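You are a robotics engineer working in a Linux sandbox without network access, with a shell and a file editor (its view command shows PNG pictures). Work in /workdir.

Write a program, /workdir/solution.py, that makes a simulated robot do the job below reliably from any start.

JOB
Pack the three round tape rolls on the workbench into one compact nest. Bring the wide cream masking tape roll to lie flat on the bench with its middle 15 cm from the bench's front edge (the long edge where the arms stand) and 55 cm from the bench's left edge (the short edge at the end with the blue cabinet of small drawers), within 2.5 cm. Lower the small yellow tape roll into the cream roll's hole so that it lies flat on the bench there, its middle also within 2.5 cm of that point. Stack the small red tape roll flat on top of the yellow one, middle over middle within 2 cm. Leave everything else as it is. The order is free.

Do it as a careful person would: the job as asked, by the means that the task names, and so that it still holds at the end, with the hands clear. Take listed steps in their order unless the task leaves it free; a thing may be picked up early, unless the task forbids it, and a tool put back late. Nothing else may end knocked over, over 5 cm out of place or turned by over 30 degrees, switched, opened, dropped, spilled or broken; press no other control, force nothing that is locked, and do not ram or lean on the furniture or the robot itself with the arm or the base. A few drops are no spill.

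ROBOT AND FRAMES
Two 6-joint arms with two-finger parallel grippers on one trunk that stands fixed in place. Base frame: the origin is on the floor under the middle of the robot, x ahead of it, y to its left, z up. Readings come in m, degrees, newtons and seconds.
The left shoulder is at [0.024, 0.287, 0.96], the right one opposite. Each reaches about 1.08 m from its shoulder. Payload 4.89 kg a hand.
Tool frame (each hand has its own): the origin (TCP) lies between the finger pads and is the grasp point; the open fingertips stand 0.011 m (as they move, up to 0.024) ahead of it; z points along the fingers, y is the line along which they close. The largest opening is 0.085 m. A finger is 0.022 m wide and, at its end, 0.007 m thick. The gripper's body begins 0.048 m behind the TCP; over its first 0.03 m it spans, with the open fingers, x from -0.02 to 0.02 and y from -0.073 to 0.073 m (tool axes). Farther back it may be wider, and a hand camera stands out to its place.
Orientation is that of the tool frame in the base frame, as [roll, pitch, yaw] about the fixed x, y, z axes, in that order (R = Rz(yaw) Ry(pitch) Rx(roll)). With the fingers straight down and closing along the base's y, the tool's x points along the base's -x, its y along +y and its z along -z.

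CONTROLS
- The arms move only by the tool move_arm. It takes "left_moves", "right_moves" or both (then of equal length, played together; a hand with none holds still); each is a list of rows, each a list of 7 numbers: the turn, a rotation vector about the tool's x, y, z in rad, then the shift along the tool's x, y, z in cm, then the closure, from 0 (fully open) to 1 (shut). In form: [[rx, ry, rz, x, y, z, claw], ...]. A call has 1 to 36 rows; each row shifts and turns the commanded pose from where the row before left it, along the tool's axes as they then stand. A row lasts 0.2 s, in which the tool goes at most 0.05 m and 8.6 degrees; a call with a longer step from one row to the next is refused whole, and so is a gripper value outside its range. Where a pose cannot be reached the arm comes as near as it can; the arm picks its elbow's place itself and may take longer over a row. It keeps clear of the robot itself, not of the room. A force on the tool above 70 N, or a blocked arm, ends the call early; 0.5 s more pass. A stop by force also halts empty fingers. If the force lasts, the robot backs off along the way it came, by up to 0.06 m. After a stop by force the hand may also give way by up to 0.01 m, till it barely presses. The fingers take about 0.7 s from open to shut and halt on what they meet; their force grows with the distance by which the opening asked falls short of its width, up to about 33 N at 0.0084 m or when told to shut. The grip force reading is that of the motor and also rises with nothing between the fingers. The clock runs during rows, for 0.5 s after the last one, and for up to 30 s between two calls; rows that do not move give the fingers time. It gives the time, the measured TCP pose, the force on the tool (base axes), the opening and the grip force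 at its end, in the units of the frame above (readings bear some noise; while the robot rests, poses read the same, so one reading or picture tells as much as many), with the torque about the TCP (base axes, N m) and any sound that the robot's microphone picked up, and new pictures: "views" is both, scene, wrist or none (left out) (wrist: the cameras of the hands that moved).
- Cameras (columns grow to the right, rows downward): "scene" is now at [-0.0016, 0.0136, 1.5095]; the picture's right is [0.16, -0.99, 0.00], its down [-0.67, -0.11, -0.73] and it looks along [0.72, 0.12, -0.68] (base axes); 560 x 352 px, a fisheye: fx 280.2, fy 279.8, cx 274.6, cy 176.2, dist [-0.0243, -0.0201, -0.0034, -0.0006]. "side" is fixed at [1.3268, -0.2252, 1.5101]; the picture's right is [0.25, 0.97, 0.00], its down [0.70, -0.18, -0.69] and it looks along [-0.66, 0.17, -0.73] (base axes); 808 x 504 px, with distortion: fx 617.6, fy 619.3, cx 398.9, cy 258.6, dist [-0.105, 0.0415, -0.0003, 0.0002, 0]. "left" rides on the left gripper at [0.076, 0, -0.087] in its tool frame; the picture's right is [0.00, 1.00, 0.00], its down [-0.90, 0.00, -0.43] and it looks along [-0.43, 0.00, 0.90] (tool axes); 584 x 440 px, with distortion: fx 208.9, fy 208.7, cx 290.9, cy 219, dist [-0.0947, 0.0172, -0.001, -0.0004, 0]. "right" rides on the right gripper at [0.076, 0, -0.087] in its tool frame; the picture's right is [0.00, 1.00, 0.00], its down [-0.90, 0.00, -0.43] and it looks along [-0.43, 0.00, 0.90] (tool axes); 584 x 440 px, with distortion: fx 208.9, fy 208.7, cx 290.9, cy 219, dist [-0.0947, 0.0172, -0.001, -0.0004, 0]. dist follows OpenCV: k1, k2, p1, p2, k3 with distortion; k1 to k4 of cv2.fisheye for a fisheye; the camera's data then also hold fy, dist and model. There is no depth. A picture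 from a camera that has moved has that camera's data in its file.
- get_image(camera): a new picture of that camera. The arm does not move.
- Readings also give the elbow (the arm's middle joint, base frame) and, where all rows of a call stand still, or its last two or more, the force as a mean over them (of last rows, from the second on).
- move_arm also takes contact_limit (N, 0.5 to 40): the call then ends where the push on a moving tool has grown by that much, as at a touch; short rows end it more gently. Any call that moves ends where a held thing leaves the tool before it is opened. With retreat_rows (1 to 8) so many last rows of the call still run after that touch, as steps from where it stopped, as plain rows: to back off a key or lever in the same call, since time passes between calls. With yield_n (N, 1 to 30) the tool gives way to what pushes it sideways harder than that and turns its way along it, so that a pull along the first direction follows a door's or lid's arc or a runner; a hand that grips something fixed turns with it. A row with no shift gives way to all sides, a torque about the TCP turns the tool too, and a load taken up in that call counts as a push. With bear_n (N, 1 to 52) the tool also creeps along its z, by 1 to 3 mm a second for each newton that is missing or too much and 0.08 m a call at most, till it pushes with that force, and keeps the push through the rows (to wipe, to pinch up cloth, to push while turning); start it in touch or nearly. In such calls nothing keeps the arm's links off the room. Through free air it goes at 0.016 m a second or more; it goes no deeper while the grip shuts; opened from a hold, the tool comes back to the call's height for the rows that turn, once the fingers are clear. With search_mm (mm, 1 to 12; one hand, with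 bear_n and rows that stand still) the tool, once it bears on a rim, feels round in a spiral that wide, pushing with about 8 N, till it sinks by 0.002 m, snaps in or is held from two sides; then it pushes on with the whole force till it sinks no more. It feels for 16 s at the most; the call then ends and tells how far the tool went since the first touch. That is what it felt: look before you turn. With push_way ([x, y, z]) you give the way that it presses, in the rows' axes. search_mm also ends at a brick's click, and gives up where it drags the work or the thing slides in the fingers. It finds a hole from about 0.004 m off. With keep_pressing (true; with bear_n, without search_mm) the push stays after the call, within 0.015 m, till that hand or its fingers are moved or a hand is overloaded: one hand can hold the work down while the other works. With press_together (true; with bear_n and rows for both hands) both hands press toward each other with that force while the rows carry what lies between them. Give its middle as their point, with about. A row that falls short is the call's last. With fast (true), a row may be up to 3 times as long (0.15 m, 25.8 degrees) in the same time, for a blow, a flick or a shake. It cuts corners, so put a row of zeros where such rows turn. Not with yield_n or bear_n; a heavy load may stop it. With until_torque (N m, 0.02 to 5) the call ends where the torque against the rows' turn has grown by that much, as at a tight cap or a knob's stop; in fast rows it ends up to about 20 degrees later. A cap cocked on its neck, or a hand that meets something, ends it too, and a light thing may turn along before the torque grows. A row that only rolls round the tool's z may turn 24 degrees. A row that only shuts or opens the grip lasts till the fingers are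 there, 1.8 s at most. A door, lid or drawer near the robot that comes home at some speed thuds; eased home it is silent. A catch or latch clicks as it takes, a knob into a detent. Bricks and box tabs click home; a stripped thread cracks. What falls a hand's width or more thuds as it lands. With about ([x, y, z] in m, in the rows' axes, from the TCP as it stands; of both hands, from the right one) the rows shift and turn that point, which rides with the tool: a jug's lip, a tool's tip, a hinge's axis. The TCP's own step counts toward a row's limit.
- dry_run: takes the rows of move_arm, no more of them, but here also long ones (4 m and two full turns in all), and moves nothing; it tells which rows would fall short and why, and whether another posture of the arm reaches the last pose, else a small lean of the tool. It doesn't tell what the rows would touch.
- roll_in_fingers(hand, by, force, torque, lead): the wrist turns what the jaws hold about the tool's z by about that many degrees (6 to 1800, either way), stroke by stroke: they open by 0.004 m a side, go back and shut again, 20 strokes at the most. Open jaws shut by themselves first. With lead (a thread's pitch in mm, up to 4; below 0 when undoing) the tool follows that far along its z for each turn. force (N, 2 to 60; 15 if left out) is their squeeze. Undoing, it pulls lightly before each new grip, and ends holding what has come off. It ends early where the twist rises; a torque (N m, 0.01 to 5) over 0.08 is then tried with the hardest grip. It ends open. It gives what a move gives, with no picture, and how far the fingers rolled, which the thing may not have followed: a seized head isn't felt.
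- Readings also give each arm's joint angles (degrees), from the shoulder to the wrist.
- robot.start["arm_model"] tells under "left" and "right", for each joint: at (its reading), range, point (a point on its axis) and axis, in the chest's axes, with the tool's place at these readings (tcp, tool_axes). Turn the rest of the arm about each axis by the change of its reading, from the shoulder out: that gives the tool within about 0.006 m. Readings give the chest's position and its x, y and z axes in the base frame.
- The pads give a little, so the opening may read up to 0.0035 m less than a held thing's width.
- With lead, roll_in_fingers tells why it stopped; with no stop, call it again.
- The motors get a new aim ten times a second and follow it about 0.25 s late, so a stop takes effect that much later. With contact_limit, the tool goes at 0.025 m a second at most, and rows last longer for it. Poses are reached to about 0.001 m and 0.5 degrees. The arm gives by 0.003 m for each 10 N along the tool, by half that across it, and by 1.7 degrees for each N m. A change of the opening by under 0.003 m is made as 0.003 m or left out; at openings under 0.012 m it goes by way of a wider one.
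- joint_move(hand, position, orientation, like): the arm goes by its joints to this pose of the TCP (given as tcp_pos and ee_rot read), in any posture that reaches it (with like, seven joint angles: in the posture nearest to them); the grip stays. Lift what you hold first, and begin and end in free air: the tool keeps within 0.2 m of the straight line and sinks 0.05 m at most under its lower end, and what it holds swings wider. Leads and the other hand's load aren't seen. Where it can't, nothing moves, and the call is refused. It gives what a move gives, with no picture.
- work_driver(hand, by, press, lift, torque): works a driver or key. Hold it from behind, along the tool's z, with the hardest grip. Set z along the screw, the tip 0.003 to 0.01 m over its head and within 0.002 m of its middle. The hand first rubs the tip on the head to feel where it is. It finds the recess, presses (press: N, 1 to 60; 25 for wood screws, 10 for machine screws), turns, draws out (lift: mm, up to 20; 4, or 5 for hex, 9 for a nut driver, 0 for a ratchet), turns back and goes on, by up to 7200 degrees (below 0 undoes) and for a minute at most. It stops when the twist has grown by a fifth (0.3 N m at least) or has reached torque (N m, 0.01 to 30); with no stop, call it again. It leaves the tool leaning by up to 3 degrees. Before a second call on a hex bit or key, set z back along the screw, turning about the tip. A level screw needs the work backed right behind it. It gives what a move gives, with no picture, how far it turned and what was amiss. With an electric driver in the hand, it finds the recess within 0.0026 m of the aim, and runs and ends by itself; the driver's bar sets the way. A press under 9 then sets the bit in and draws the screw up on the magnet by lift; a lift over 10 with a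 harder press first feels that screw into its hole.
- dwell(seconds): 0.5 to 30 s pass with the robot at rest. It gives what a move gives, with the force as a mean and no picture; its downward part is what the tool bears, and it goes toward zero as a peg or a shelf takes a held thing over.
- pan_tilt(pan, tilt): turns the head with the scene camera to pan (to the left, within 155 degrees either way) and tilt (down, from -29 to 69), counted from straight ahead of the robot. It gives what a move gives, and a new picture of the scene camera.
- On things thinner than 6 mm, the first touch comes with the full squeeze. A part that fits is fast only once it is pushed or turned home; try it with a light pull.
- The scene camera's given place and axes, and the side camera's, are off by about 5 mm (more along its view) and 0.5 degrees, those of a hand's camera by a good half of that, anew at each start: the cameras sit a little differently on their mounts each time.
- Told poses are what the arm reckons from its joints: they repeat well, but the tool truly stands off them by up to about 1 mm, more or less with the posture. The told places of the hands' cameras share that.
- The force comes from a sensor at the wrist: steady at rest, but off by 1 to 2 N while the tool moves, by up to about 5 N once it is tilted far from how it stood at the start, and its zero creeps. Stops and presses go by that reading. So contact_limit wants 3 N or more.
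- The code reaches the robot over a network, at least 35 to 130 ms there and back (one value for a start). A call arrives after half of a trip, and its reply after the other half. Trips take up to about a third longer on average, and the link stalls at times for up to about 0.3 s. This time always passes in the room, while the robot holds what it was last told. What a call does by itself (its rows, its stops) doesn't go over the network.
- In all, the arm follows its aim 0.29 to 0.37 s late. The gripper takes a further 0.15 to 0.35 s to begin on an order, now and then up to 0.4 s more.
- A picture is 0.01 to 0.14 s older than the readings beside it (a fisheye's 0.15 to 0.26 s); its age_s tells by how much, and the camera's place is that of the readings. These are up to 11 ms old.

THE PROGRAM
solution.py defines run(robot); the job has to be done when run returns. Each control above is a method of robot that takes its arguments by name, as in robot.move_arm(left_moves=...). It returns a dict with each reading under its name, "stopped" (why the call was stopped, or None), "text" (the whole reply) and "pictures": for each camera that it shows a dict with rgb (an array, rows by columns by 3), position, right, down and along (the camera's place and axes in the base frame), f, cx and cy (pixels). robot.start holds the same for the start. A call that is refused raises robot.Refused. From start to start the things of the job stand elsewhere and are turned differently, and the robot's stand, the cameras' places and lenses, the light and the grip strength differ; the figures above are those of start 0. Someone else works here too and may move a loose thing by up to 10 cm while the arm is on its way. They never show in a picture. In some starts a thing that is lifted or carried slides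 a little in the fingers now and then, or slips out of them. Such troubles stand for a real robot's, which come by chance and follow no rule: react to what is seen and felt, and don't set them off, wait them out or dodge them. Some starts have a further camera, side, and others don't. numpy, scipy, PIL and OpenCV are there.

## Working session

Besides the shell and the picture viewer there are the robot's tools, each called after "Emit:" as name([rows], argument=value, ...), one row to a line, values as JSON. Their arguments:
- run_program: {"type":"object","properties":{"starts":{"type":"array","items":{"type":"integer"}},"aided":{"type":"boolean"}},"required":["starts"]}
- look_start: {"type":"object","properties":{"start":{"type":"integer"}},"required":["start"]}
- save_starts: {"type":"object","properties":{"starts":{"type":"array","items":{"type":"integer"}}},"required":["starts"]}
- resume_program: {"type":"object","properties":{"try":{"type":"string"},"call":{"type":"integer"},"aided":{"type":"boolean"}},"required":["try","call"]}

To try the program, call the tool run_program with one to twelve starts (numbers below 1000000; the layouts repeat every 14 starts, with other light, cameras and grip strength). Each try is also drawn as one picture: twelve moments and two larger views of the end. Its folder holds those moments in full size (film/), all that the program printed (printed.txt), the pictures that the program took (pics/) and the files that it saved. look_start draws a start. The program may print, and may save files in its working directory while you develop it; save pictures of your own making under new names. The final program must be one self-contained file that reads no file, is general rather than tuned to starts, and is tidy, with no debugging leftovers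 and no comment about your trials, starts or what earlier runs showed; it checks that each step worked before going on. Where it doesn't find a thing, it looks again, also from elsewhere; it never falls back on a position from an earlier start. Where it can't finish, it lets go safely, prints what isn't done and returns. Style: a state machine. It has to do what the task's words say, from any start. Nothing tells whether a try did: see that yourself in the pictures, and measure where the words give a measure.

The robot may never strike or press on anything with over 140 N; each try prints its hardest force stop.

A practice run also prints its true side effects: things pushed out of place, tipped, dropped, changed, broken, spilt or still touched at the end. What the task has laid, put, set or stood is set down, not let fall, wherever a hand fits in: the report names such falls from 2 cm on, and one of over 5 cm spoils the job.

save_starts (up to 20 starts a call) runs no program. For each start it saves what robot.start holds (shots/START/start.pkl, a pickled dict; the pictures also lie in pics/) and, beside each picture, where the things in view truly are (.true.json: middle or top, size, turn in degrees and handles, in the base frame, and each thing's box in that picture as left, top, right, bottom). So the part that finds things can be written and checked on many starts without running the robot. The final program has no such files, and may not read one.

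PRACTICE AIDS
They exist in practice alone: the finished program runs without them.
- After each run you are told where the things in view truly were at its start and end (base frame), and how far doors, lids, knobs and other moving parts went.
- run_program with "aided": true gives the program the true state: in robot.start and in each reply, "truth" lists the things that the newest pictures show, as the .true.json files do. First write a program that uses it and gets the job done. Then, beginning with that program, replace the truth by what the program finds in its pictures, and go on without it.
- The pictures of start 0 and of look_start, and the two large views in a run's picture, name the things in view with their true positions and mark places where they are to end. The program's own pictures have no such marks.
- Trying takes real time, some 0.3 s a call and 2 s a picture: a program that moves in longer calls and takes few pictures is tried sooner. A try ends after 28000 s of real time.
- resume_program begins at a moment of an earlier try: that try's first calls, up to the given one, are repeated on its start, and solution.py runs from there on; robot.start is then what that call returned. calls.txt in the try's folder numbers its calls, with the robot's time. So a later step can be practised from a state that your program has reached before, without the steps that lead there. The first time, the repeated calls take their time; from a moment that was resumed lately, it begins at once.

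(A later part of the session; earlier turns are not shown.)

```bash
cd /workdir && ls dev && wc -l dev/p1.py dev/p2.py solution.py && cat dev/p1.py
```

```text
base.py
base2.py
brief.py
bundle.pkl
bundle.py
cal.py
col.py
data.py
e1.py
e2.py
e3.py
ev.py
ev_cream.py
ev_find.py
ev_fp.py
ev_goal.py
ev_nest.py
ev_small.py
final_v1.py
final_v2.py
full.py
lk.py
log_wrap.py
mont.py
o.txt
p1.py
p1_v1.py
p1_vision.py
p2.py
p2_v1.py
reach.py
replay.py
show.py
sim_plan.py
stress_drop.py
stress_far.py
stress_paths.py
stress_search.py
stress_shift.py
t1.py
t2.py
vis0.py
vis1.py
vis2.py
   560 dev/p1.py
   663 dev/p2.py
  1218 solution.py
  2441 total
"""Nest three tape rolls on the workbench: cream at the goal, yellow in its hole, red on yellow.

The hand cameras find the bench's corner and the rolls. One roll is moved at a time, and what to
do next is always decided from new pictures. A roll that the hand at the goal cannot take is first
set down on a free spot that both hands reach. Units are metres and degrees, in the base frame.
"""
from contextlib import suppress
from dataclasses import dataclass, replace
from enum import Enum, auto
from itertools import product

import cv2
import numpy as np
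from scipy.ndimage import distance_transform_edt, map_coordinates
from scipy.spatial.transform import Rotation

UP = np.array([0.0, 0.0, 1.0])

# The job.
FROM_FRONT_EDGE = 0.15
FROM_LEFT_EDGE = 0.55
GOAL_TOLERANCE = 0.010          # for the cream roll; the yellow one has some play in its hole
USUAL_BENCH_HEIGHT = 0.78       # a first guess, until the rolls have shown the height

# The arm: the foot of its first axis (left arm), its links, and how far it reaches pointing down.
ARM_BASE = np.array([0.06, 0.42, 0.96])
ARM_LENGTH = 0.817
WRIST_SIDE_OFFSET = 0.134
WRIST_LINK = 0.1
TOOL_LENGTH = 0.242
EASY_REACH = 0.86
MAX_TWIST = 110                 # of the tool against the direction in which the arm points
MAX_SLANT = 36                  # of the fingers against the vertical, to keep the camera clear

# The gripper. The edges of a finger are given from the middle of its pad's end, in tool axes.
MAX_OPENING = 0.085
FINGER_HALF_WIDTH = 0.011
FINGER_END_THICKNESS = 0.007
FINGER_THICKNESS = 0.011
FINGER_LENGTH = 0.035
FINGER_EDGES = np.array([[[0.0085, 0.0055, 0], [0.0085, 0.002, 0]],
                         [[0.006, 0.0002, 0], [-0.006, 0.0002, 0]],
                         [[-0.011, 0.0002, -0.004], [-0.011, 0.0002, -0.022]]])

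# Vision.
NEAR = 0.24                     # up to this distance a camera measures a roll finely
FAR = 0.48                      # and up to this one it finds it at all
MAX_OBLIQUITY = 75              # of the line of sight against a roll's axis
MAX_JUMP = 0.25                 # a sighting farther from a roll's known place is something else
MAP_CELL = 0.01

# Where the hands go for a first look, to look for the bench's corner, and to wait.
FIRST_OUTLOOK = np.array([0.78, -0.15, 0])
CORNER_OUTLOOKS = np.array([[0.76, 0.52, 0], [0.68, 0.6, 0], [0.8, 0.6, 0], [0.6, 0.48, 0]])
WAITING_PLACE = np.array([0.6, 0.45, 0])

# Where they go to look for a roll along the bench, counted from the goal.
SWEEP = np.array([[0, y, 0] for y in (-0.1, -0.35, -0.6, 0.15, -0.85, 0.35)])

# Motion: the length of a row, and heights over the bench.
TRAVEL_STEP = 0.04
CARRY_STEP = 0.02
FEELING_STEP = 0.004
TURN_STEP = 7
MAX_ROWS = 36
TOUCH_FORCE = 4.5
TRAVEL_HEIGHT = 0.10
INSPECTION_HEIGHT = 0.12
OVERVIEW_HEIGHT = 0.22
CARRY_CLEARANCE = 0.013

# Choosing a grasp: what it costs to go by way of a free spot, and to repeat one that has failed.
DETOUR_COST = 8
FAILURE_COST = 4

# Patience.
MAX_PLANS = 50
MAX_SEARCHES = 10
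MAX_ALIGNMENTS = 8
MAX_OBSTRUCTIONS = 8


# ---------------------------------------------------------------------------------------------
# Geometry
# ---------------------------------------------------------------------------------------------

def unit(vectors):
    return vectors / np.linalg.norm(vectors, axis=-1, keepdims=True)


def level(vectors):
    return vectors * [1, 1, 0]


def apart(a, b):
    """Horizontal distance."""
    return np.linalg.norm(level(a - b), axis=-1)


def heading(degrees):
    angle = np.radians(degrees)
    return np.stack([np.cos(angle), np.sin(angle), np.zeros_like(angle)], axis=-1)


def angle_between(a, b):
    return np.degrees(np.arctan2(np.linalg.norm(np.cross(a, b)), a @ b))


def turn_between(a, b):
    """The shortest turn that takes direction a to direction b."""
    return Rotation.align_vectors([b], [a])[0]


def top_view_grid(middle, half_size, cell):
    steps = np.arange(-half_size, half_size, cell)
    return np.stack(np.meshgrid(steps, steps, [0.0], indexing="ij"), axis=-1)[:, :, 0] + middle


def tool_down(yaw, lean=0.0, roll=0.0):
    """Fingers down, leaning toward the heading yaw; the camera is then on the opposite side."""
    return Rotation.from_euler("ZYX", [yaw, 180 - lean, roll], degrees=True)


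def tool_angles(rotation):
    """The inverse of tool_down."""
    return (rotation * tool_down(0).inv()).as_euler("ZYX", degrees=True) * [1, -1, -1]


def fingertip_reach(opening):
    """How far the fingertips stand ahead of the TCP: they swing on an arc as they close."""
    return np.sqrt(0.0572 ** 2 - (opening / 2 - 0.006) ** 2) - 0.0329


def finger_points(opening):
    """Points on the surface of both fingers, in the tool frame."""
    sections = ((0, FINGER_END_THICKNESS), (0.008, FINGER_THICKNESS), (0.016, FINGER_THICKNESS),
                (0.025, FINGER_THICKNESS), (FINGER_LENGTH, 2 * FINGER_THICKNESS))
    tip = fingertip_reach(opening)
    return np.array([[x, side * (opening / 2 + y), tip - back]
                     for back, thickness in sections for side in (1, -1) for y in (0, thickness)
                     for x in (-FINGER_HALF_WIDTH, 0, FINGER_HALF_WIDTH)])


@dataclass(frozen=True)
class Pose:
    position: np.ndarray
    rotation: Rotation

    def to_base(self, points):
        return self.rotation.apply(points) + self.position

    def to_local(self, points):
        return self.rotation.apply(points - self.position, inverse=True)

    def moved(self, shift):
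        return Pose(self.position + shift, self.rotation)

    def then(self, local):
        return Pose(self.to_base(local.position), self.rotation * local.rotation)

    def inverse(self):
        return Pose(self.to_local(np.zeros(3)), self.rotation.inv())

    def turn_to(self, other):
        return np.degrees((self.rotation.inv() * other.rotation).magnitude())


@dataclass(frozen=True)
class Kind:
    """A tape roll's radii (outside, outside of the cardboard core, hole) and its height."""
    name: str
    outer: float
    core: float
    hole: float
    height: float

    @property
    def wall(self):
        """The opening of flat fingers that pinch the curved wall."""
        return self.outer - np.sqrt(self.hole ** 2 - FINGER_HALF_WIDTH ** 2)


CREAM = Kind("cream", 0.056, 0.0408, 0.038, 0.025)
YELLOW = Kind("yellow", 0.031, 0.0204, 0.0175, 0.019)
RED = Kind("red", 0.031, 0.0204, 0.0175, 0.019)
KINDS = (RED, YELLOW, CREAM)        # from the top down, the order in which they hide each other
NESTING_ORDER = KINDS[::-1]
PLAY = CREAM.hole - YELLOW.outer


@dataclass(frozen=True)
class Roll:
    kind: Kind
    centre: np.ndarray
    axis: np.ndarray

    @classmethod
    def lying(cls, kind, place, support):
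        return cls(kind, level(place) + UP * (support + kind.height / 2), UP)

    @property
    def tilt(self):
        return angle_between(self.axis * np.copysign(1, self.axis[2]), UP)

    @property
    def half_span(self):
        tilt = np.radians(self.tilt)
        return self.kind.height / 2 * np.cos(tilt) + self.kind.outer * np.sin(tilt)

    @property
    def bottom(self):
        return self.centre[2] - self.half_span

    @property
    def top(self):
        return self.centre[2] + self.half_span

    @property
    def base(self):
        """The height of its underside if it were level."""
        return self.centre[2] - self.kind.height / 2

    def lies_at(self, height):
        return self.tilt < 4 and abs(self.base - height) < 0.005

    def carried(self, motion):
        return Roll(self.kind, motion.to_base(self.centre), motion.rotation.apply(self.axis))

    def gap(self, other):
        """The free space between two rolls, seen from above; negative where they overlap."""
        return apart(self.centre, other.centre) - self.kind.outer - other.kind.outer

    def distance(self, points):
        """From each point to the roll's material; negative inside it."""
        offsets = points - self.centre
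        along = offsets @ self.axis
        radius = np.linalg.norm(offsets - along[..., None] * self.axis, axis=-1)
        across = np.maximum(radius - self.kind.outer, self.kind.hole - radius)
        along = np.abs(along) - self.kind.height / 2
        outside = np.hypot(np.maximum(across, 0), np.maximum(along, 0))
        return outside + np.minimum(np.maximum(across, along), 0)

    def face(self, eye):
        """The normal of the face that is turned to the eye, and spokes in that face."""
        normal = self.axis * np.copysign(1, self.axis @ (eye - self.centre))
        return normal, turn_between(UP, normal).apply(heading(np.arange(0, 360, 5.0)))

    def ring(self, eye):
        """Points along the middle of the tape on the face that is turned to the eye."""
        normal, spokes = self.face(eye)
        kind = self.kind
        return self.centre + normal * kind.height / 2 + spokes * (kind.outer + kind.core) / 2

    def outline(self, eye, neighbours):
        """Points on the border of the tape's colour as seen from the eye, and their tangents."""
        normal, spokes = self.face(eye)
        kind, tangents = self.kind, np.cross(normal, spokes)
        lift = normal * kind.height / 2
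        # The cream roll's wall looks like wood; the others' walls belong to their coloured shape,
        # except where they stand in the shadow of a neighbour.
        wall_seen = (spokes @ (eye - self.centre) > kind.outer) & (kind is not CREAM)
        rim = self.centre + spokes * kind.outer + np.where(wall_seen[:, None], -lift, lift)
        sharp = np.ones(len(rim), bool)
        for other in neighbours:
            sharp &= ~(wall_seen & (other.distance(rim) < 0.018) & (rim[:, 2] < other.top - 0.012))
        core = self.centre + spokes * kind.core + lift
        return np.vstack([rim[sharp], core]), np.vstack([tangents[sharp], -tangents])


@dataclass(frozen=True)
class Corner:
    """The bench's front left corner as seen from the eye: a point on each edge, and the way in."""
    eye: np.ndarray
    on_edges: np.ndarray
    inward: np.ndarray

    def place(self, from_front, from_left, bench_height):
        """The place at these distances from the edges, for a bench of this height."""
        rays = self.on_edges - self.eye
        on_edges = self.eye + rays * (bench_height - self.eye[2]) / rays[:, 2:]
        return (np.sum(on_edges * self.inward, axis=1) + [from_front, from_left]) @ self.inward


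# ---------------------------------------------------------------------------------------------
# Vision
# ---------------------------------------------------------------------------------------------

def against_brightest(image, size):
    """Each pixel as a share of the brightest one near it."""
    return image / cv2.dilate(image, np.ones((size, size)))


class View:
    """A hand camera's picture, with maps of how much each pixel looks like wood or like a roll."""

    def __init__(self, picture, tool, opening):
        self.picture, self.tool, self.opening = picture, tool, opening
        axes = np.column_stack([picture["right"], picture["down"], picture["along"]])
        self.camera = Pose(np.array(picture["position"], float), Rotation.from_matrix(axes))

        rgb = cv2.GaussianBlur(picture["rgb"].astype(np.float32), (0, 0), 0.8) + 8
        red, green, blue = rgb.transpose(2, 0, 1)
        reddish, yellowish = np.log(red / green), np.log(green / blue)
        warmth = reddish + yellowish
        warm = (green > 50) & (np.abs(reddish - 0.15) < 0.2) & (np.abs(yellowish - 0.22) < 0.25)
        if not warm.any():
            warm[:] = True
        wood = warm & (np.abs(warmth - np.percentile(warmth[warm], 75, method="nearest")) < 0.1)

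        # Colours are taken relative to the wood, which cancels the light's and the camera's cast.
        wood_red, wood_yellow = np.median(reddish[wood]), np.median(yellowish[wood])
        pale = (blue - red * np.exp(-wood_red - wood_yellow)) / (blue + 15) / 0.2
        self.likeness = {
            RED: np.clip((red - green * np.exp(wood_red)) / (red + 15) / 0.6, 0, 1.2),
            YELLOW: np.clip((green - blue * np.exp(wood_yellow)) / (green + 15) / 0.6, 0, 1.2),
            CREAM: np.clip(pale, 0, 1.2) * (pale < 2.2),
        }
        # For edges, brightness counts too: colour alone bleeds into dark gaps and onto walls.
        self.contrast = {
            RED: self.likeness[RED] * against_brightest(red + 15, 5),
            YELLOW: self.likeness[YELLOW] * against_brightest(green + 15, 5),
            CREAM: self.likeness[CREAM] * against_brightest(np.minimum(red, blue), 9) ** 2,
        }
        self.darkness = -red / np.median(red[wood])
        warmer = cv2.GaussianBlur(warmth, (0, 0), 1.2) - wood_red - wood_yellow
        self.wood = ((warmer > -0.14) & (warmer < 0.3) & (np.abs(reddish - wood_red) < 0.15)
                     & (green > 0.25 * np.median(green[wood]))).astype(np.float32)

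    def range_to(self, points):
        return np.linalg.norm(points - self.camera.position, axis=-1)

    def project(self, points):
        x, y, depth = self.camera.to_local(points).T
        depth = np.maximum(depth, 1e-3)
        x, y = x / depth, y / depth
        lens = self.picture
        k1, k2, p1, p2, k3 = lens["dist"]
        r2 = x * x + y * y
        scale = 1 + r2 * (k1 + r2 * (k2 + r2 * k3))
        column = lens["cx"] + lens["f"] * (x * scale + 2 * p1 * x * y + p2 * (r2 + 2 * x * x))
        row = lens["cy"] + lens["fy"] * (y * scale + 2 * p2 * x * y + p1 * (r2 + 2 * y * y))
        return np.column_stack([column, row])

    @staticmethod
    def sample(image, pixels):
        return map_coordinates(image, [pixels[..., 1], pixels[..., 0]], order=1, mode="nearest")

    def sees(self, points, rolls=()):
        """Which points lie in the picture, hidden neither by the gripper nor by these rolls."""
        pixels = self.project(points)
        seen = np.all((pixels > 3) & (pixels < np.array(self.wood.shape[::-1]) - 4), axis=1)

        eye = self.tool.to_local(self.camera.position)
        rays = self.tool.to_local(points) - eye
        tip, pad, margin = fingertip_reach(self.opening), self.opening / 2, 0.002
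        for x in (FINGER_HALF_WIDTH + margin, 0, -FINGER_HALF_WIDTH):
            share = (x - eye[0]) / np.minimum(rays[:, 0], -1e-6)
            y, z = np.abs(eye[1] + share * rays[:, 1]), eye[2] + share * rays[:, 2]
            finger = (y > pad - margin) & (y < pad + FINGER_THICKNESS + margin) & (z < tip + margin)
            links = (y < 0.085) & (z < tip - FINGER_LENGTH + margin)
            seen &= ~((share < 1) & (finger | links))

        if rolls:
            to_eye = unit(self.camera.position - points)
            ways = points[:, None] + to_eye[:, None] * np.arange(0.005, 0.09, 0.004)[:, None]
            for roll in rolls:
                seen &= roll.distance(ways).min(axis=1) > 0.001
        return seen

    def from_above(self, image, grid):
        """The image's values on a grid of points, 0 where they are not seen; and where they are."""
        points = grid.reshape(-1, 3)
        seen = self.sees(points)
        values = self.sample(image, self.project(points)) * seen
        return values.reshape(grid.shape[:2]), seen.reshape(grid.shape[:2])

    def edge_on(self, roll):
        """Whether the roll's face is seen so obliquely that it looks like any thin line."""
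        eye = self.camera.position
        return angle_between(roll.face(eye)[0], eye - roll.centre) > MAX_OBLIQUITY

    def shows(self, roll, others):
        """The share of a roll's face that is in sight, and the share of that in its colour."""
        if self.edge_on(roll):
            return 0.0, 0.0
        ring = roll.ring(self.camera.position)
        seen = self.sees(ring, others)
        coloured = self.sample(self.likeness[roll.kind], self.project(ring)) > 0.35
        return seen.mean(), np.sum(seen & coloured) / max(seen.sum(), 1)

    def edges(self, image, points, tangents, span):
        """Across an outline, within span pixels: where the image falls most, and by how much."""
        pixels = self.project(points)
        along = unit(self.project(points + 1e-4 * tangents) - pixels)
        outward = np.column_stack([-along[:, 1], along[:, 0]])
        steps = np.arange(-span - 1.5, span + 1.6, 0.5)
        profiles = self.sample(image, pixels[:, None] + outward[:, None] * steps[:, None])
        falls = profiles[:, :-6] - profiles[:, 6:]
        best = np.clip(falls.argmax(axis=1), 1, falls.shape[1] - 2)
        before, peak, after = (falls[np.arange(len(best)), best + i] for i in (-1, 0, 1))
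        fraction = np.clip((before - after) / np.minimum(before - 2 * peak + after, -1e-6), -2, 2)
        return pixels, outward, steps[best + 3] + fraction / 4, peak

    def align(self, image, outline, pivot, shift_spread, turn_spread, spans):
        """The rigid motion that lays an outline on the image's edges, and the share that fits.

        outline(motion) gives the visible points and tangents of the moved model. The spreads say
        how far the model is expected to be off, in metres and in degrees about the pivot.
        """
        spreads = np.array([shift_spread] * 3 + [np.radians(turn_spread)] * 3 + [0.3])
        state = np.zeros(7)     # shift, turn, and how many pixels the blur fattens the shape

        def motion():
            turn = Rotation.from_rotvec(state[3:6])
            return Pose(pivot + state[:3] - turn.apply(pivot), turn)

        for span in spans:
            points, tangents = outline(motion())
            if len(points) < 30:
                return motion(), 0.0
            pixels, outward, offsets, contrast = self.edges(image, points, tangents, span)
            slopes = np.column_stack([((self.project(points + step) - pixels) * outward).sum(axis=1)
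                                      for step in 1e-4 * np.eye(3)]) / 1e-4
            jacobian = np.column_stack([slopes, np.cross(points - pivot - state[:3], slopes),
                                        np.ones(len(points))])
            misses = offsets - state[6]
            step = np.zeros(7)
            for _ in range(3):
                left = misses - jacobian @ step
                weights = (contrast > 0.2) / (1 + (5 * left / span) ** 2) / (0.3 * span) ** 2
                weighted = jacobian.T * weights
                step = np.linalg.solve(weighted @ jacobian + np.diag(spreads ** -2.0),
                                       weighted @ misses - state / spreads ** 2)
            state += step
        fitting = (contrast > 0.2) & (np.abs(misses - jacobian @ step) < 1.0)
        return motion(), fitting.mean()


def measure_mount_error(view):
    """How the camera sits off its told place, from where the open fingers appear; or None."""
    points, tangents = [], []
    for side in (1, -1):
        finger_end = [0, view.opening / 2, fingertip_reach(view.opening)]
        for start, end in (FINGER_EDGES + finger_end) * [1, side, 1]:
            points.extend(view.tool.to_base(np.linspace(start, end, 10)))
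            tangents.extend([view.tool.rotation.apply(unit(end - start) * side)] * 10)
    motion, share = view.align(
        view.darkness, lambda moved: (moved.to_base(points), moved.rotation.apply(tangents)),
        view.camera.position, 0.004, 0.4, (14, 9, 6, 4, 2.5, 2.5))
    if share < 0.7:
        return None
    return view.camera.inverse().then(motion.inverse()).then(view.camera)


def fit_roll(view, guess, others, least_seen):
    """The roll fitted to the picture from a guess of its pose, and a score from 0 to 1."""
    def outline(motion):
        points, tangents = guess.carried(motion).outline(view.camera.position, others)
        seen = view.sees(points, others)
        return points[seen], tangents[seen]

    scale = view.picture["f"] / view.range_to(guess.centre)
    spans = [max(2.5, round(scale * span)) for span in (0.012, 0.009, 0.006, 0.004, 0.002, 0, 0)]
    motion, on_edges = view.align(view.contrast[guess.kind], outline, guess.centre, 0.03, 20, spans)
    roll = guess.carried(motion)
    seen, coloured = view.shows(roll, others)
    score = on_edges * coloured if seen > least_seen else 0.0
    return replace(roll, axis=roll.axis * np.copysign(1, roll.axis[2])), score


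def refit_roll(view, expected, others):
    """The roll, if the picture shows it about where it is expected; else None."""
    roll, score = fit_roll(view, expected, others, least_seen=0.38)
    return roll if score > 0.75 and np.linalg.norm(roll.centre - expected.centre) < 0.015 else None


def roll_guesses(view, kind, bench_height):
    """Rolls where the picture, seen from above, shows a coloured ring: flat, then tipped."""
    cell = 0.004
    grid = top_view_grid([*view.tool.position[:2], bench_height + kind.height], 0.42, cell)
    colour = np.minimum(view.from_above(view.likeness[kind], grid)[0], 1).astype(np.float32)
    size = int(kind.outer / cell) + 5
    radius = np.hypot(*np.mgrid[-size:size + 1, -size:size + 1]) * cell
    ring = (radius > kind.core) & (radius < kind.outer)
    hole = radius < 0.8 * kind.core
    around = (radius > kind.outer + cell) & (radius < size * cell)
    template = ring / ring.sum() - 0.4 * hole / hole.sum() - 0.6 * around / around.sum()
    response = cv2.filter2D(colour, -1, template.astype(np.float32))
    wood_nearby = cv2.blur(view.from_above(view.wood, grid)[0], (45, 45))
    response[(view.range_to(grid) > FAR) | (wood_nearby < 0.15)] = 0

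    flat = []
    while len(flat) < 3 and response.max() > 0.15:
        place = grid[np.unravel_index(response.argmax(), response.shape)]
        response[apart(grid, place) < 1.2 * kind.outer] = 0
        flat.append(Roll.lying(kind, place, bench_height))
    yield from flat
    for tilt, guess in product((25, 50), flat[:2]):
        if view.range_to(guess.centre) < NEAR:
            centre = guess.centre + unit(view.camera.position - guess.centre) * 0.015
            for way in heading(np.arange(0, 360, 45.0)):
                yield Roll(kind, centre, Rotation.from_rotvec(way * np.radians(tilt)).apply(UP))


def find_roll(view, kind, others, bench_height):
    """The roll of this kind anywhere on the bench in the picture, or None."""
    best, best_score = None, 0.7
    for guess in roll_guesses(view, kind, bench_height):
        roll, score = fit_roll(view, guess, others, least_seen=0.4)
        if score > 0.3:
            roll, score = fit_roll(view, roll, others, least_seen=0.5)
        if score > best_score and -0.04 < roll.bottom - bench_height < 0.06:
            best, best_score = roll, score
        if best_score > 0.85:
            break
    return best


def straight_part(border, directions, cell):
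    """The most points of a border that lie on one line across one of the directions, or None."""
    best, most = None, 0.1 / cell
    for direction in directions:
        offsets = border @ direction
        counts = np.sum(np.abs(offsets[:, None] - offsets) < cell, axis=1)
        if counts.max(initial=0) > most:
            most = counts.max()
            best = border[np.abs(offsets - offsets[counts.argmax()]) < 2 * cell]
    return best


def find_corner(view, bench_height):
    """The corner between the bench's front and left edges, or None if one is not in view."""
    cell = 0.003
    grid = top_view_grid([*view.tool.position[:2], bench_height], 0.42, cell)
    wood, seen = view.from_above(view.wood, grid)
    wood = cv2.morphologyEx((wood > 0.5).astype(np.uint8), cv2.MORPH_CLOSE, np.ones((5, 5)))
    wood = cv2.morphologyEx(wood, cv2.MORPH_OPEN, np.ones((5, 5)))
    count, labels, sizes, _ = cv2.connectedComponentsWithStats(wood)
    if count < 2:
        return None
    top = labels == 1 + sizes[1:, cv2.CC_STAT_AREA].argmax()
    open_view = cv2.erode(seen.astype(np.uint8), np.ones((7, 7)), borderValue=0) > 0

    columns = np.flatnonzero(top.any(axis=0))
    nearest = top.argmax(axis=0)[columns], columns
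    front = straight_part(grid[nearest][open_view[nearest]], heading(np.arange(-25, 25, 0.5)), cell)
    if front is None:
        return None
    backward = unit(np.array([1, -np.polyfit(front[:, 1], front[:, 0], 1)[0], 0]))

    rows = np.flatnonzero(top.any(axis=1))
    leftmost = rows, top.shape[1] - 1 - top[:, ::-1].argmax(axis=1)[rows]
    border = grid[leftmost][open_view[leftmost]]
    rightward = np.cross(backward, UP)
    left = straight_part(border[(border - front[0]) @ backward < 0.25], [rightward], cell)
    if left is None:
        return None
    inward = np.array([backward, rightward])
    on_edges = np.array([front.mean(axis=0), left.mean(axis=0)]) - inward * cell / 2
    return Corner(view.camera.position, on_edges, inward)
```

```bash
cd /workdir && cat dev/p2.py | head -420
```

```text
# ---------------------------------------------------------------------------------------------
# The scene
# ---------------------------------------------------------------------------------------------

class Scene:
    """What the pictures have shown of the bench and of the rolls on it."""

    def __init__(self):
        self.rolls = {}
        self.lost = {}      # rolls that have gone from view, as they last lay
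        self.corner = None
        self.height, self.height_seen_from = USUAL_BENCH_HEIGHT, 1.0
        self.grid = top_view_grid([0.8, 0, 0], 0.9, MAP_CELL)
        self.bare = np.zeros(self.grid.shape[:2], bool)

    @property
    def goal(self):
        return self.corner.place(FROM_FRONT_EDGE, FROM_LEFT_EDGE, self.height)

    def others(self, *kinds):
        return [self.rolls[kind] for kind in KINDS if kind in self.rolls and kind not in kinds]

    def lose(self, kind):
        if kind in self.rolls:
            self.lost[kind] = self.rolls.pop(kind)

    def note_bare_wood(self, view):
        grid = self.grid + UP * self.height
        self.bare |= (view.from_above(view.wood, grid)[0] > 0.5) & (view.range_to(grid) < FAR)

    def is_bare(self, points):
        cells = np.round((points - self.grid[0, 0])[:, :2] / MAP_CELL).T
        return map_coordinates(self.bare.astype(float), cells, order=0) > 0

    def update_roll(self, view, kind):
        """Take in what the picture shows of a roll that is not in the hand; True if it is seen."""
        known, others = self.rolls.get(kind), self.others(kind)
        in_range = known and view.range_to(known.centre) < FAR
        seen, coloured = view.shows(known, others) if in_range else (0, 0)
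        if 0.1 < seen < 0.6 and coloured > 0.7:
            return True     # too hidden to be measured, but what shows of it is where it was
        roll = refit_roll(view, known, others) if in_range else None
        roll = roll or find_roll(view, kind, others, self.height)
        if roll is None or (known and apart(roll.centre, known.centre) > MAX_JUMP):
            if seen > 0.3 and coloured < 0.2:
                self.lose(kind)
            return False

        distance = view.range_to(roll.centre)
        if (kind is CREAM and roll.tilt < 3 and distance < self.height_seen_from
                and abs(roll.base - self.height) < 0.04 * self.height_seen_from):
            self.height, self.height_seen_from = roll.base, distance
        # A picture gives the direction better than the distance: slide the roll onto the bench.
        if roll.tilt < 7 and abs(roll.base - self.height) < 0.04 * distance:
            ray = roll.centre - view.camera.position
            place = roll.centre + ray * (self.height - roll.base) / ray[2]
            roll = Roll.lying(kind, place, self.height)
        if not known or distance < NEAR or apart(roll.centre, known.centre) > 0.05 * distance:
            self.rolls[kind] = roll
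        return True

    def in_hole(self, kind, layer):
        """Whether a small roll lies flat in cream's hole: lowest (0), or on the other (1)."""
        roll, cream = self.rolls.get(kind), self.rolls.get(CREAM)
        return bool(roll and cream and apart(roll.centre, cream.centre) < PLAY + 0.004
                    and roll.lies_at(cream.base + layer * kind.height))

    def passengers(self, kind):
        """The small roll that lies in this roll's hole, and is moved with it."""
        return [small for small in (YELLOW, RED) if kind is CREAM and self.in_hole(small, 0)]

    def undone(self):
        """The rolls that are not in their places, in the order in which they go there."""
        cream = self.rolls.get(CREAM)
        in_place = {
            CREAM: (cream and self.corner and cream.lies_at(self.height)
                    and apart(cream.centre, self.goal) < GOAL_TOLERANCE),
            YELLOW: self.in_hole(YELLOW, 0) or self.in_hole(RED, 1),    # red hides what bears it
            RED: self.in_hole(RED, 1),
        }
        return [kind for kind in NESTING_ORDER if not in_place[kind]]

    def next_move(self, held=()):
        """The roll to move next, and whether it goes to its place or only out of the way."""
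        kind = min([*self.undone(), *held], key=NESTING_ORDER.index)
        roll = self.rolls.get(kind)
        for other in self.others(kind, CREAM):
            if self.in_hole(other.kind, 0) and kind is not YELLOW:
                continue
            on_top = roll and other.gap(roll) < 0 and other.base > roll.base + 0.004
            if on_top or other.gap(self.place_for(CREAM)) < 0.008:
                return other.kind, False
        return kind, True

    def place_for(self, kind):
        """The roll as it is to lie in the end."""
        if kind is CREAM:
            return Roll.lying(CREAM, self.goal, self.height)
        middle = self.rolls[CREAM].centre
        if kind is YELLOW:
            return Roll.lying(YELLOW, middle, self.height)
        between = (middle + self.rolls.get(YELLOW, self.rolls[CREAM]).centre) / 2
        return Roll.lying(RED, between, self.height + YELLOW.height)

    def free_spot_for(self, roll, hands):
        """The roll on bare wood, away from the goal and the other rolls, in these hands' reach."""
        room = distance_transform_edt(self.bare) * MAP_CELL
        for other in [*self.others(roll.kind, *self.passengers(roll.kind)), self.place_for(CREAM)]:
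            room = np.minimum(room, apart(self.grid, other.centre) - other.kind.outer)
        reach = np.max([apart(self.grid, hand.base) for hand in hands], axis=0)
        cost = (100 * np.maximum(roll.kind.outer + 0.02 - room, 0)
                + 10 * np.maximum(roll.kind.outer + 0.07 - room, 0)
                + 40 * np.maximum(reach - EASY_REACH, 0)
                + reach + 0.4 * apart(self.grid, roll.centre))
        place = self.grid[np.unravel_index(cost.argmin(), cost.shape)]
        return Roll.lying(roll.kind, place, self.height)


# ---------------------------------------------------------------------------------------------
# The hands
# ---------------------------------------------------------------------------------------------

class Slipped(Exception):
    """The roll has left the fingers."""


class Obstructed(Exception):
    """A move was cut short by something other than a touch that was asked for."""


class Hand:
    def __init__(self, robot, name, side):
        self.robot, self.name = robot, name
        self.base = ARM_BASE * [1, side, 1]
        self.waiting_place = WAITING_PLACE * [1, side, 1]
        self.asked_opening = MAX_OPENING
        self.mount_error = None
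        self.read(robot.start)

    def read(self, reply):
        rotation = Rotation.from_euler("xyz", reply[f"{self.name}_ee_rot"], degrees=True)
        self.pose = Pose(np.array(reply[f"{self.name}_tcp_pos"], float), rotation)
        self.opening = reply[f"{self.name}_width"]
        self.picture = reply["pictures"].get(self.name)

    def azimuth(self, point):
        x, y, _ = point - self.base
        return np.degrees(np.arctan2(y, x))

    def strain(self, pose):
        """A cost for holding this pose and for rising from it; infinite if the arm cannot."""
        fingers = pose.rotation.apply(UP)
        wrist = pose.position + 0.08 * UP - TOOL_LENGTH * fingers
        lean = np.arctan2(fingers @ heading(self.azimuth(wrist)), -fingers[2])
        out = np.sqrt(max(apart(wrist, self.base) ** 2 - WRIST_SIDE_OFFSET ** 2, 0))
        spare = ARM_LENGTH - np.hypot(out - WRIST_LINK * np.cos(lean),
                                      wrist[2] - self.base[2] - WRIST_LINK * np.sin(lean))
        twist = abs(tool_angles(pose.rotation)[0] - self.azimuth(pose.position))
        slant = angle_between(fingers, -UP)
        if spare < 0.012 or twist > MAX_TWIST or slant > MAX_SLANT:
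            return np.inf
        return max(0.04 - spare, 0) / 0.015 + twist / 180 + slant / 12

    def vantage(self, place, height):
        """A pose at this height over the place, or as near to that as the arm reaches."""
        yaw = self.azimuth(place)
        pose = Pose(level(place) + UP * height, tool_down(yaw))
        while np.isinf(self.strain(pose)) and apart(pose.position, self.base) > 0.3:
            pose = pose.moved(-0.01 * heading(yaw))
        return pose

    def play(self, steps, **options):
        """Run the steps as rows; True if they ended early at a touch that was asked for."""
        closure = 1 - self.asked_opening / MAX_OPENING
        rows = [[*map(float, step), float(closure)] for step in steps]
        for first in range(0, len(rows), MAX_ROWS):
            moves = {f"{self.name}_moves": rows[first:first + MAX_ROWS]}
            reply = self.robot.move_arm(**moves, **options)
            self.read(reply)
            if reply["stopped"]:
                if "left the tool" in reply["stopped"]:
                    raise Slipped
                if "contact_limit" not in options:
                    raise Obstructed(reply["stopped"])
                return True
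        return False

    def move(self, target, step, **options):
        """Go in a straight line. The yaw is never wrapped, so the wrist stays within its range."""
        ends = np.array([[*pose.position, *tool_angles(pose.rotation)]
                         for pose in (self.pose, target)])
        shift, turn = np.linalg.norm((ends[1] - ends[0]).reshape(2, 3), axis=1)
        count = int(max(shift / step, turn / TURN_STEP)) + 1
        poses = [Pose(way[:3], tool_down(*way[3:])) for way in np.linspace(*ends, count + 1)]
        changes = [before.inverse().then(after) for before, after in zip(poses, poses[1:])]
        steps = [[*change.rotation.as_rotvec(), *100 * change.position] for change in changes]
        return self.play(steps, **options)

    def feel(self, target):
        """Move slowly toward the target; True if something was touched on the way."""
        return self.move(target, FEELING_STEP, contact_limit=TOUCH_FORCE)

    def open_to(self, opening):
        self.asked_opening = opening
        self.play(np.zeros((2, 6)))

    def view(self):
        self.play(np.zeros((1, 6)), views="wrist")
        view = View(self.picture, self.pose, self.opening)
        if self.mount_error is None and self.opening > MAX_OPENING - 0.001:
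            self.mount_error = measure_mount_error(view)
        if self.mount_error is not None:
            view.camera = view.camera.then(self.mount_error)
        return view


# ---------------------------------------------------------------------------------------------
# Grasps
# ---------------------------------------------------------------------------------------------

@dataclass(frozen=True)
class Grasp:
    hand: Hand
    roll: Roll          # as it lies
    pose: Pose
    width: float        # of what the fingers close on
    opening: float      # of the fingers on their way in

    def above(self, height):
        return self.pose.moved(self.roll.axis * height)

    def following(self, roll):
        return replace(self, roll=roll, pose=self.pose.moved(roll.centre - self.roll.centre))

    def resembles(self, other):
        return (apart(self.pose.position, other.pose.position) < 0.02
                and self.pose.turn_to(other.pose) < 25)


def crowding(points, rolls):
    """A cost for finger points that come close to these rolls; infinite if they touch."""
    clearance = min((roll.distance(points).min() for roll in rolls), default=np.inf)
    return max(0.008 - clearance, 0) / 0.001 if clearance > 0.001 else np.inf


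def rated_grasps(scene, hand, kind, for_the_nest):
    """The ways in which this hand can take the roll, each with a cost.

    A roll is taken by its wall, with one finger in its hole, or across its outside. Only a finger
    on the wall fits between yellow and cream, and on red the fingertips have to stay above cream.
    """
    roll, passengers = scene.rolls[kind], scene.passengers(kind)
    bystanders = scene.others(kind, *passengers)
    wall = kind.outer - kind.hole + passengers[0].wall if passengers else kind.wall
    holds = [(1, wall), (-1, wall)]
    if kind is RED or (kind is YELLOW and not for_the_nest):
        holds.append((0, 2 * kind.outer))
    leans, tip_heights = (0, 12, -12, 25, -25, 38, -38, 50, -50), (0.004, 0.011)
    if for_the_nest and kind is not CREAM:
        leans, tip_heights = (0,), (0.007 if kind is YELLOW else 0.009,)

    upright = turn_between(UP, roll.axis)
    yaws = hand.azimuth(roll.centre) + np.arange(-90, 91, 15)
    for yaw, lean, (side, width), tip_height in product(yaws, leans, holds, tip_heights):
        rotation = upright * tool_down(yaw, lean)
        rise = tip_height + FINGER_HALF_WIDTH * abs(np.sin(np.radians(lean))) - kind.height / 2
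        offset = rotation.apply([0, side * (kind.outer - width / 2), -fingertip_reach(width)])
        pose = Pose(roll.centre + roll.axis * rise + offset, rotation)
        cost = hand.strain(pose) + 300 * tip_height + abs(lean) / 25
        if np.isinf(cost):
            continue
        closed = pose.to_base(finger_points(width))
        if closed[:, 2].min() < scene.height + 0.002:
            continue
        cost += crowding(closed, bystanders)
        for slack in (0.023, 0.018, 0.008):
            opening = min(width + slack, MAX_OPENING)
            fingers = pose.to_base(finger_points(opening))
            over_clutter = 1 - scene.is_bare(fingers).mean()
            yield (cost + crowding(fingers, [*scene.rolls.values()]) + 3 * over_clutter,
                   Grasp(hand, roll, pose, width, opening))


def placing_pose(scene, grasp, held, place, for_the_nest):
    """The tool pose that sets the roll on the place, turned to suit reach and room; or None.

    A roll that was taken while tipped may be set on a free spot still partly tipped.
    """
    tool = grasp.hand.pose
    neighbours = [other for other in scene.others(held.kind, *scene.passengers(held.kind))
                  if other.gap(place) > 0]
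    levelling = turn_between(held.axis, UP).as_rotvec()
    best, best_cost = None, np.inf
    for yaw, share in product(range(-180, 180, 15), (1,) if for_the_nest else (1, 0.6, 0.2)):
        turn = Rotation.from_euler("z", yaw, degrees=True) * Rotation.from_rotvec(share * levelling)
        turned = replace(held, axis=turn.apply(held.axis))
        centre = level(place.centre) + UP * (place.base + turned.half_span)
        pose = Pose(centre + turn.apply(tool.position - held.centre), turn * tool.rotation)
        cost = (abs(yaw) / 90 + turned.tilt / 8 + grasp.hand.strain(pose)
                + crowding(pose.to_base(finger_points(grasp.opening)), neighbours))
        if cost < best_cost:
            best, best_cost = pose, cost
    return best


# ---------------------------------------------------------------------------------------------
# The state machine
# ---------------------------------------------------------------------------------------------

class State(Enum):
    SURVEY = auto()
    PLAN = auto()
    SEARCH = auto()
    APPROACH = auto()
    GRIP = auto()
    CARRY = auto()
    LOWER = auto()
    RELEASE = auto()
    INSPECT = auto()
    WITHDRAW = auto()
    GIVE_UP = auto()
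    DONE = auto()


class Job:
    """Each state is a method that returns the next state."""

    def __init__(self, robot):
        self.robot = robot
        self.left, self.right = Hand(robot, "left", 1), Hand(robot, "right", -1)
        self.scene = Scene()
        self.seen = set()           # the rolls that the last picture showed
        self.grasp = None           # the grasp that is being made or held
        self.for_the_nest = False   # whether its roll goes to its place, or to a free spot
        self.load = {}              # the rolls in the hand, in the tool frame
        self.failed_grasps = []
        self.plans = self.searches = self.alignments = self.obstructions = 0

    def run(self):
        handlers = {
            State.SURVEY: self.survey, State.PLAN: self.plan, State.SEARCH: self.search,
            State.APPROACH: self.approach, State.GRIP: self.grip, State.CARRY: self.carry,
            State.LOWER: self.lower, State.RELEASE: self.release, State.INSPECT: self.inspect,
            State.WITHDRAW: self.withdraw, State.GIVE_UP: self.give_up,
        }
        state = State.SURVEY
        while state is not State.DONE:
            try:
                state = handlers[state]()
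            except Slipped:
                state = self.after_slip()
            except (Obstructed, self.robot.Refused) as reason:
                state = self.after_obstruction(reason)

    # ----- States

    def survey(self):
        """Get an overview of the rolls, and measure the goal from the bench's corner."""
        self.look_from(self.right, FIRST_OUTLOOK, OVERVIEW_HEIGHT)
        for outlook in CORNER_OUTLOOKS:
            goals = []
            while len(goals) < 2:
                view = self.look_from(self.left, outlook, OVERVIEW_HEIGHT)
                corner = find_corner(view, self.scene.height)
                if corner is None:
                    break
                goals.append(corner.place(FROM_FRONT_EDGE, FROM_LEFT_EDGE, self.scene.height))
                outlook = corner.place(0.12, 0.2, self.scene.height)    # camera over the front edge
            if len(goals) == 2 and apart(*goals) < 0.02:
                self.scene.corner = corner
                return State.PLAN
        print("The bench's front left corner was not found.")
        return State.GIVE_UP

    def plan(self):
        """Choose the roll to move next, where it goes, and how to take it."""
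        if not self.scene.undone():
            return State.WITHDRAW
        self.plans += 1
        if self.plans > MAX_PLANS:
            return State.GIVE_UP
        kind, to_its_place = self.scene.next_move()
        if kind not in self.scene.rolls:
            return State.SEARCH

        cost, self.grasp = self.best_grasp([self.left, self.right], kind, for_the_nest=False)
        self.for_the_nest = False
        if to_its_place:
            direct_cost, direct = self.best_grasp([self.nest_hand()], kind, for_the_nest=True)
            if direct_cost < cost + DETOUR_COST:
                self.grasp, self.for_the_nest = direct, True
        if self.grasp is None:
            print(f"No hand can take the {kind.name} roll as it seems to lie; looking again.")
            return State.SEARCH
        return State.APPROACH

    def search(self):
        """Look for the roll that is needed: where it was last seen, then along the bench."""
        self.searches += 1
        if self.searches > MAX_SEARCHES:
            return State.GIVE_UP
        kind, _ = self.scene.next_move()
        variation = 0.05 * heading(137.0 * self.searches)
        last = self.scene.rolls.get(kind) or self.scene.lost.get(kind)
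        outlooks = [(last.centre - variation, INSPECTION_HEIGHT),
                    (last.centre + variation, OVERVIEW_HEIGHT)] if last else []
        outlooks += [(place, OVERVIEW_HEIGHT) for place in self.scene.goal + SWEEP - variation]
        for place, height in outlooks:
            self.look_from(self.nearest_hand(place), place, height)
            if kind in self.seen:
                break
        return State.PLAN

    def approach(self):
        """Come to just above the roll, making sure on the way that it is still there."""
        hand = self.grasp.hand
        self.travel(hand, self.grasp.above(0.075), self.grasp.opening)
        if not self.roll_is_there(within=0.008):
```

```bash
cd /workdir && cat dev/p2.py | tail -n +421
```

```text
            return State.PLAN
        hand.move(self.grasp.above(0.035), CARRY_STEP)
        return State.GRIP if self.roll_is_there(within=0.004) else State.PLAN

    def grip(self):
        """Lower the fingers round the roll and close them; the opening tells if they have it."""
        hand, kind = self.grasp.hand, self.grasp.roll.kind
        touched = hand.feel(self.grasp.pose)
        if touched or np.linalg.norm(hand.pose.position - self.grasp.pose.position) > 0.004:
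            self.note_failure("the fingers did not get round it")
            return State.INSPECT
        if not self.roll_is_there(within=0.004):
            return State.INSPECT
        hand.open_to(0)
        if abs(hand.opening - self.grasp.width) > 0.005:
            self.note_failure("the fingers did not close on it")
            return State.RELEASE
        to_tool = hand.pose.inverse()
        self.load = {held: self.scene.rolls[held].carried(to_tool)
                     for held in [kind, *self.scene.passengers(kind)]}
        self.alignments = 0
        return State.CARRY

    def carry(self):
        """Lift the roll clear or bring it level over its place, one checked move at a time."""
        hand, roll = self.grasp.hand, self.held_roll()
        self.alignments += 1
        if self.for_the_nest and (self.scene.next_move(self.load) != (roll.kind, True)
                                  or self.alignments > MAX_ALIGNMENTS):
            return self.set_aside()
        place = self.destination()
        target = placing_pose(self.scene, self.grasp, roll, place, self.for_the_nest)
        if target is None or self.alignments > MAX_ALIGNMENTS:
            return self.set_aside() if self.for_the_nest else State.LOWER

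        near_enough = apart(roll.centre, place.centre) < (0.002 if self.for_the_nest else 0.015)
        if near_enough and hand.pose.turn_to(target) < 4:
            return State.LOWER
        height = self.carrying_height(roll, place)
        if roll.bottom < height - CARRY_CLEARANCE / 2:
            hand.move(hand.pose.moved(UP * (height - roll.bottom)), CARRY_STEP)
        else:
            hand.move(target.moved(UP * (height - place.base)), CARRY_STEP)
        self.look(hand)
        return State.CARRY

    def lower(self):
        """Lower the roll until it is borne; the height at which it is tells if it is home."""
        hand, roll = self.grasp.hand, self.held_roll()
        if self.for_the_nest and roll.kind is YELLOW:
            # Once the roll dips into the hole, move it to one side to make room for the finger.
            fingertips = hand.pose.position[2] - fingertip_reach(hand.opening)
            dip = (roll.bottom + fingertips) / 2 - self.scene.rolls[CREAM].top
            if hand.feel(hand.pose.moved(-UP * dip)):
                return self.set_aside()
            aside = unit(level(roll.centre - hand.pose.position))
            hand.move(hand.pose.moved(aside * PLAY), FEELING_STEP)
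        self.touch_down()
        if self.for_the_nest and self.held_roll().bottom > self.destination().base + 0.012:
            return self.set_aside()
        return State.RELEASE

    def release(self):
        """Open the fingers; inside the cream roll's hole there is room for only a little."""
        in_hole = self.for_the_nest and self.grasp.roll.kind is YELLOW
        self.load = {}
        self.grasp.hand.open_to(self.grasp.width + 0.004 if in_hole else self.grasp.opening)
        return State.INSPECT

    def inspect(self):
        """See from above how the roll has come to lie."""
        hand = self.grasp.hand
        roll = self.scene.rolls.get(self.grasp.roll.kind)
        self.look_from(hand, roll.centre if roll else hand.pose.position, INSPECTION_HEIGHT)
        if roll and roll.kind not in self.seen:
            self.scene.lose(roll.kind)
        return State.PLAN

    def withdraw(self):
        """Take the hands away from the nest, and see that it still stands."""
        hand = self.nest_hand()
        place = self.scene.goal - 0.1 * heading(hand.azimuth(self.scene.goal))
        self.look_from(hand, place, OVERVIEW_HEIGHT)
        if self.scene.undone():
            return State.PLAN
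        print("Done: the three rolls are nested at the goal.")
        return State.DONE

    def give_up(self):
        """Put down what is held, take the hands away and say what is not done."""
        if self.load:
            with suppress(Slipped, Obstructed, self.robot.Refused):
                self.touch_down()
            with suppress(Slipped, Obstructed, self.robot.Refused):
                self.release()
        for hand in (self.left, self.right):
            with suppress(Slipped, Obstructed, self.robot.Refused):
                self.park(hand)
        steps = {CREAM: "the cream roll does not lie at the goal",
                 YELLOW: "the yellow roll does not lie in the cream roll's hole",
                 RED: "the red roll is not stacked on the yellow one"}
        for kind in self.scene.undone():
            print(f"Not done: {steps[kind]}.")
        return State.DONE

    # ----- Ways out of trouble

    def after_slip(self):
        self.note_failure("it slipped out of the fingers")
        self.held_roll()
        return State.RELEASE

    def after_obstruction(self, reason):
        print(f"A move was cut short: {reason}")
        self.obstructions += 1
        if self.obstructions > MAX_OBSTRUCTIONS:
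            return State.GIVE_UP
        if self.load:
            self.for_the_nest = False
            return State.LOWER
        if self.grasp is not None:
            self.failed_grasps.append(self.grasp)
        return State.PLAN if self.scene.corner else State.SURVEY

    def set_aside(self):
        print(f"The {self.grasp.roll.kind.name} roll cannot go to its place now; setting it aside.")
        self.for_the_nest, self.alignments = False, 0
        return State.CARRY

    def note_failure(self, what):
        print(f"The {self.grasp.roll.kind.name} roll: {what}.")
        self.failed_grasps.append(self.grasp)

    # ----- Looking

    def look(self, hand):
        """Take a picture with this hand, and bring the scene and the load up to date."""
        view = hand.view()
        if self.load:
            self.check_load(view)
        self.scene.note_bare_wood(view)
        self.seen = {kind for kind in KINDS
                     if kind not in self.load and self.scene.update_roll(view, kind)}
        return view

    def look_from(self, hand, place, height):
        self.travel(hand, hand.vantage(place, self.scene.height + height), MAX_OPENING)
        return self.look(hand)

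    def check_load(self, view):
        """Make sure that the roll is still held, and follow it if it has slid in the fingers."""
        if view.opening < self.grasp.width - 0.007:
            raise Slipped
        expected = self.held_roll()
        roll = refit_roll(view, expected, self.scene.others(expected.kind))
        if roll is not None:
            if angle_between(roll.axis, expected.axis) < 3:
                roll = replace(roll, axis=expected.axis)
            self.load[roll.kind] = roll.carried(view.tool.inverse())
            self.held_roll()

    def roll_is_there(self, within):
        """Look at the roll that is to be taken, and let the grasp follow a small correction."""
        planned = self.grasp.roll
        view = self.look(self.grasp.hand)
        roll = self.scene.rolls.get(planned.kind)
        if roll is None or (roll.kind not in self.seen and not view.edge_on(roll)):
            self.note_failure("it is not seen where it was")
            self.scene.lose(planned.kind)
            return False
        if (np.linalg.norm(roll.centre - planned.centre) > within
                or angle_between(roll.axis, planned.axis) > 8):
            return False
        self.grasp = self.grasp.following(roll)
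        fingers = self.grasp.pose.to_base(finger_points(self.grasp.opening))
        return np.isfinite(crowding(fingers, self.scene.others(roll.kind)))

    # ----- Choosing

    def nearest_hand(self, place):
        return min(self.left, self.right, key=lambda hand: apart(place, hand.base))

    def nest_hand(self):
        return self.nearest_hand(self.scene.goal)

    def best_grasp(self, hands, kind, for_the_nest):
        best_cost, best = np.inf, None
        for hand in hands:
            for cost, grasp in rated_grasps(self.scene, hand, kind, for_the_nest):
                if cost < best_cost:
                    cost += FAILURE_COST * sum(map(grasp.resembles, self.failed_grasps))
                if cost < best_cost:
                    best_cost, best = cost, grasp
        return best_cost, best

    def held_roll(self):
        """The roll in the hand; the scene learns where the hand has taken its load."""
        for kind, roll in self.load.items():
            self.scene.rolls[kind] = roll.carried(self.grasp.hand.pose)
        return self.scene.rolls.get(self.grasp.roll.kind)

    def destination(self):
        roll = self.held_roll()
        if self.for_the_nest:
            return self.scene.place_for(roll.kind)
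        return self.scene.free_spot_for(roll, [self.grasp.hand, self.nest_hand()])

    def carrying_height(self, roll, place):
        """Just high enough for the underside of the roll to clear what lies along the way."""
        way = np.linspace(roll.centre, place.centre, 30)
        tops = [other.top for other in self.scene.others(*self.load)
                if apart(way, other.centre).min() < other.kind.outer + roll.kind.outer + 0.02]
        return max([self.scene.height + CREAM.height, *tops]) + CARRY_CLEARANCE

    # ----- Moving

    def touch_down(self):
        hand = self.grasp.hand
        hand.feel(hand.pose.moved(UP * (self.scene.height - 0.01 - self.held_roll().bottom)))
        self.held_roll()

    def rise(self, hand):
        missing = self.scene.height + TRAVEL_HEIGHT - hand.pose.position[2]
        if missing > 0.01:
            hand.move(hand.pose.moved(UP * missing), CARRY_STEP)

    def park(self, hand):
        place = hand.waiting_place + UP * (self.scene.height + OVERVIEW_HEIGHT)
        if apart(hand.pose.position, place) > 0.02:
            self.rise(hand)
            hand.move(Pose(place, tool_down(0)), TRAVEL_STEP)

    def travel(self, hand, target, opening):
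        """Take the empty hand to the target, above the rolls and with the other hand away."""
        self.park(self.right if hand is self.left else self.left)
        self.rise(hand)
        if opening != hand.asked_opening:
            hand.open_to(opening)
        hand.move(target, TRAVEL_STEP)


def run(robot):
    Job(robot).run()
```

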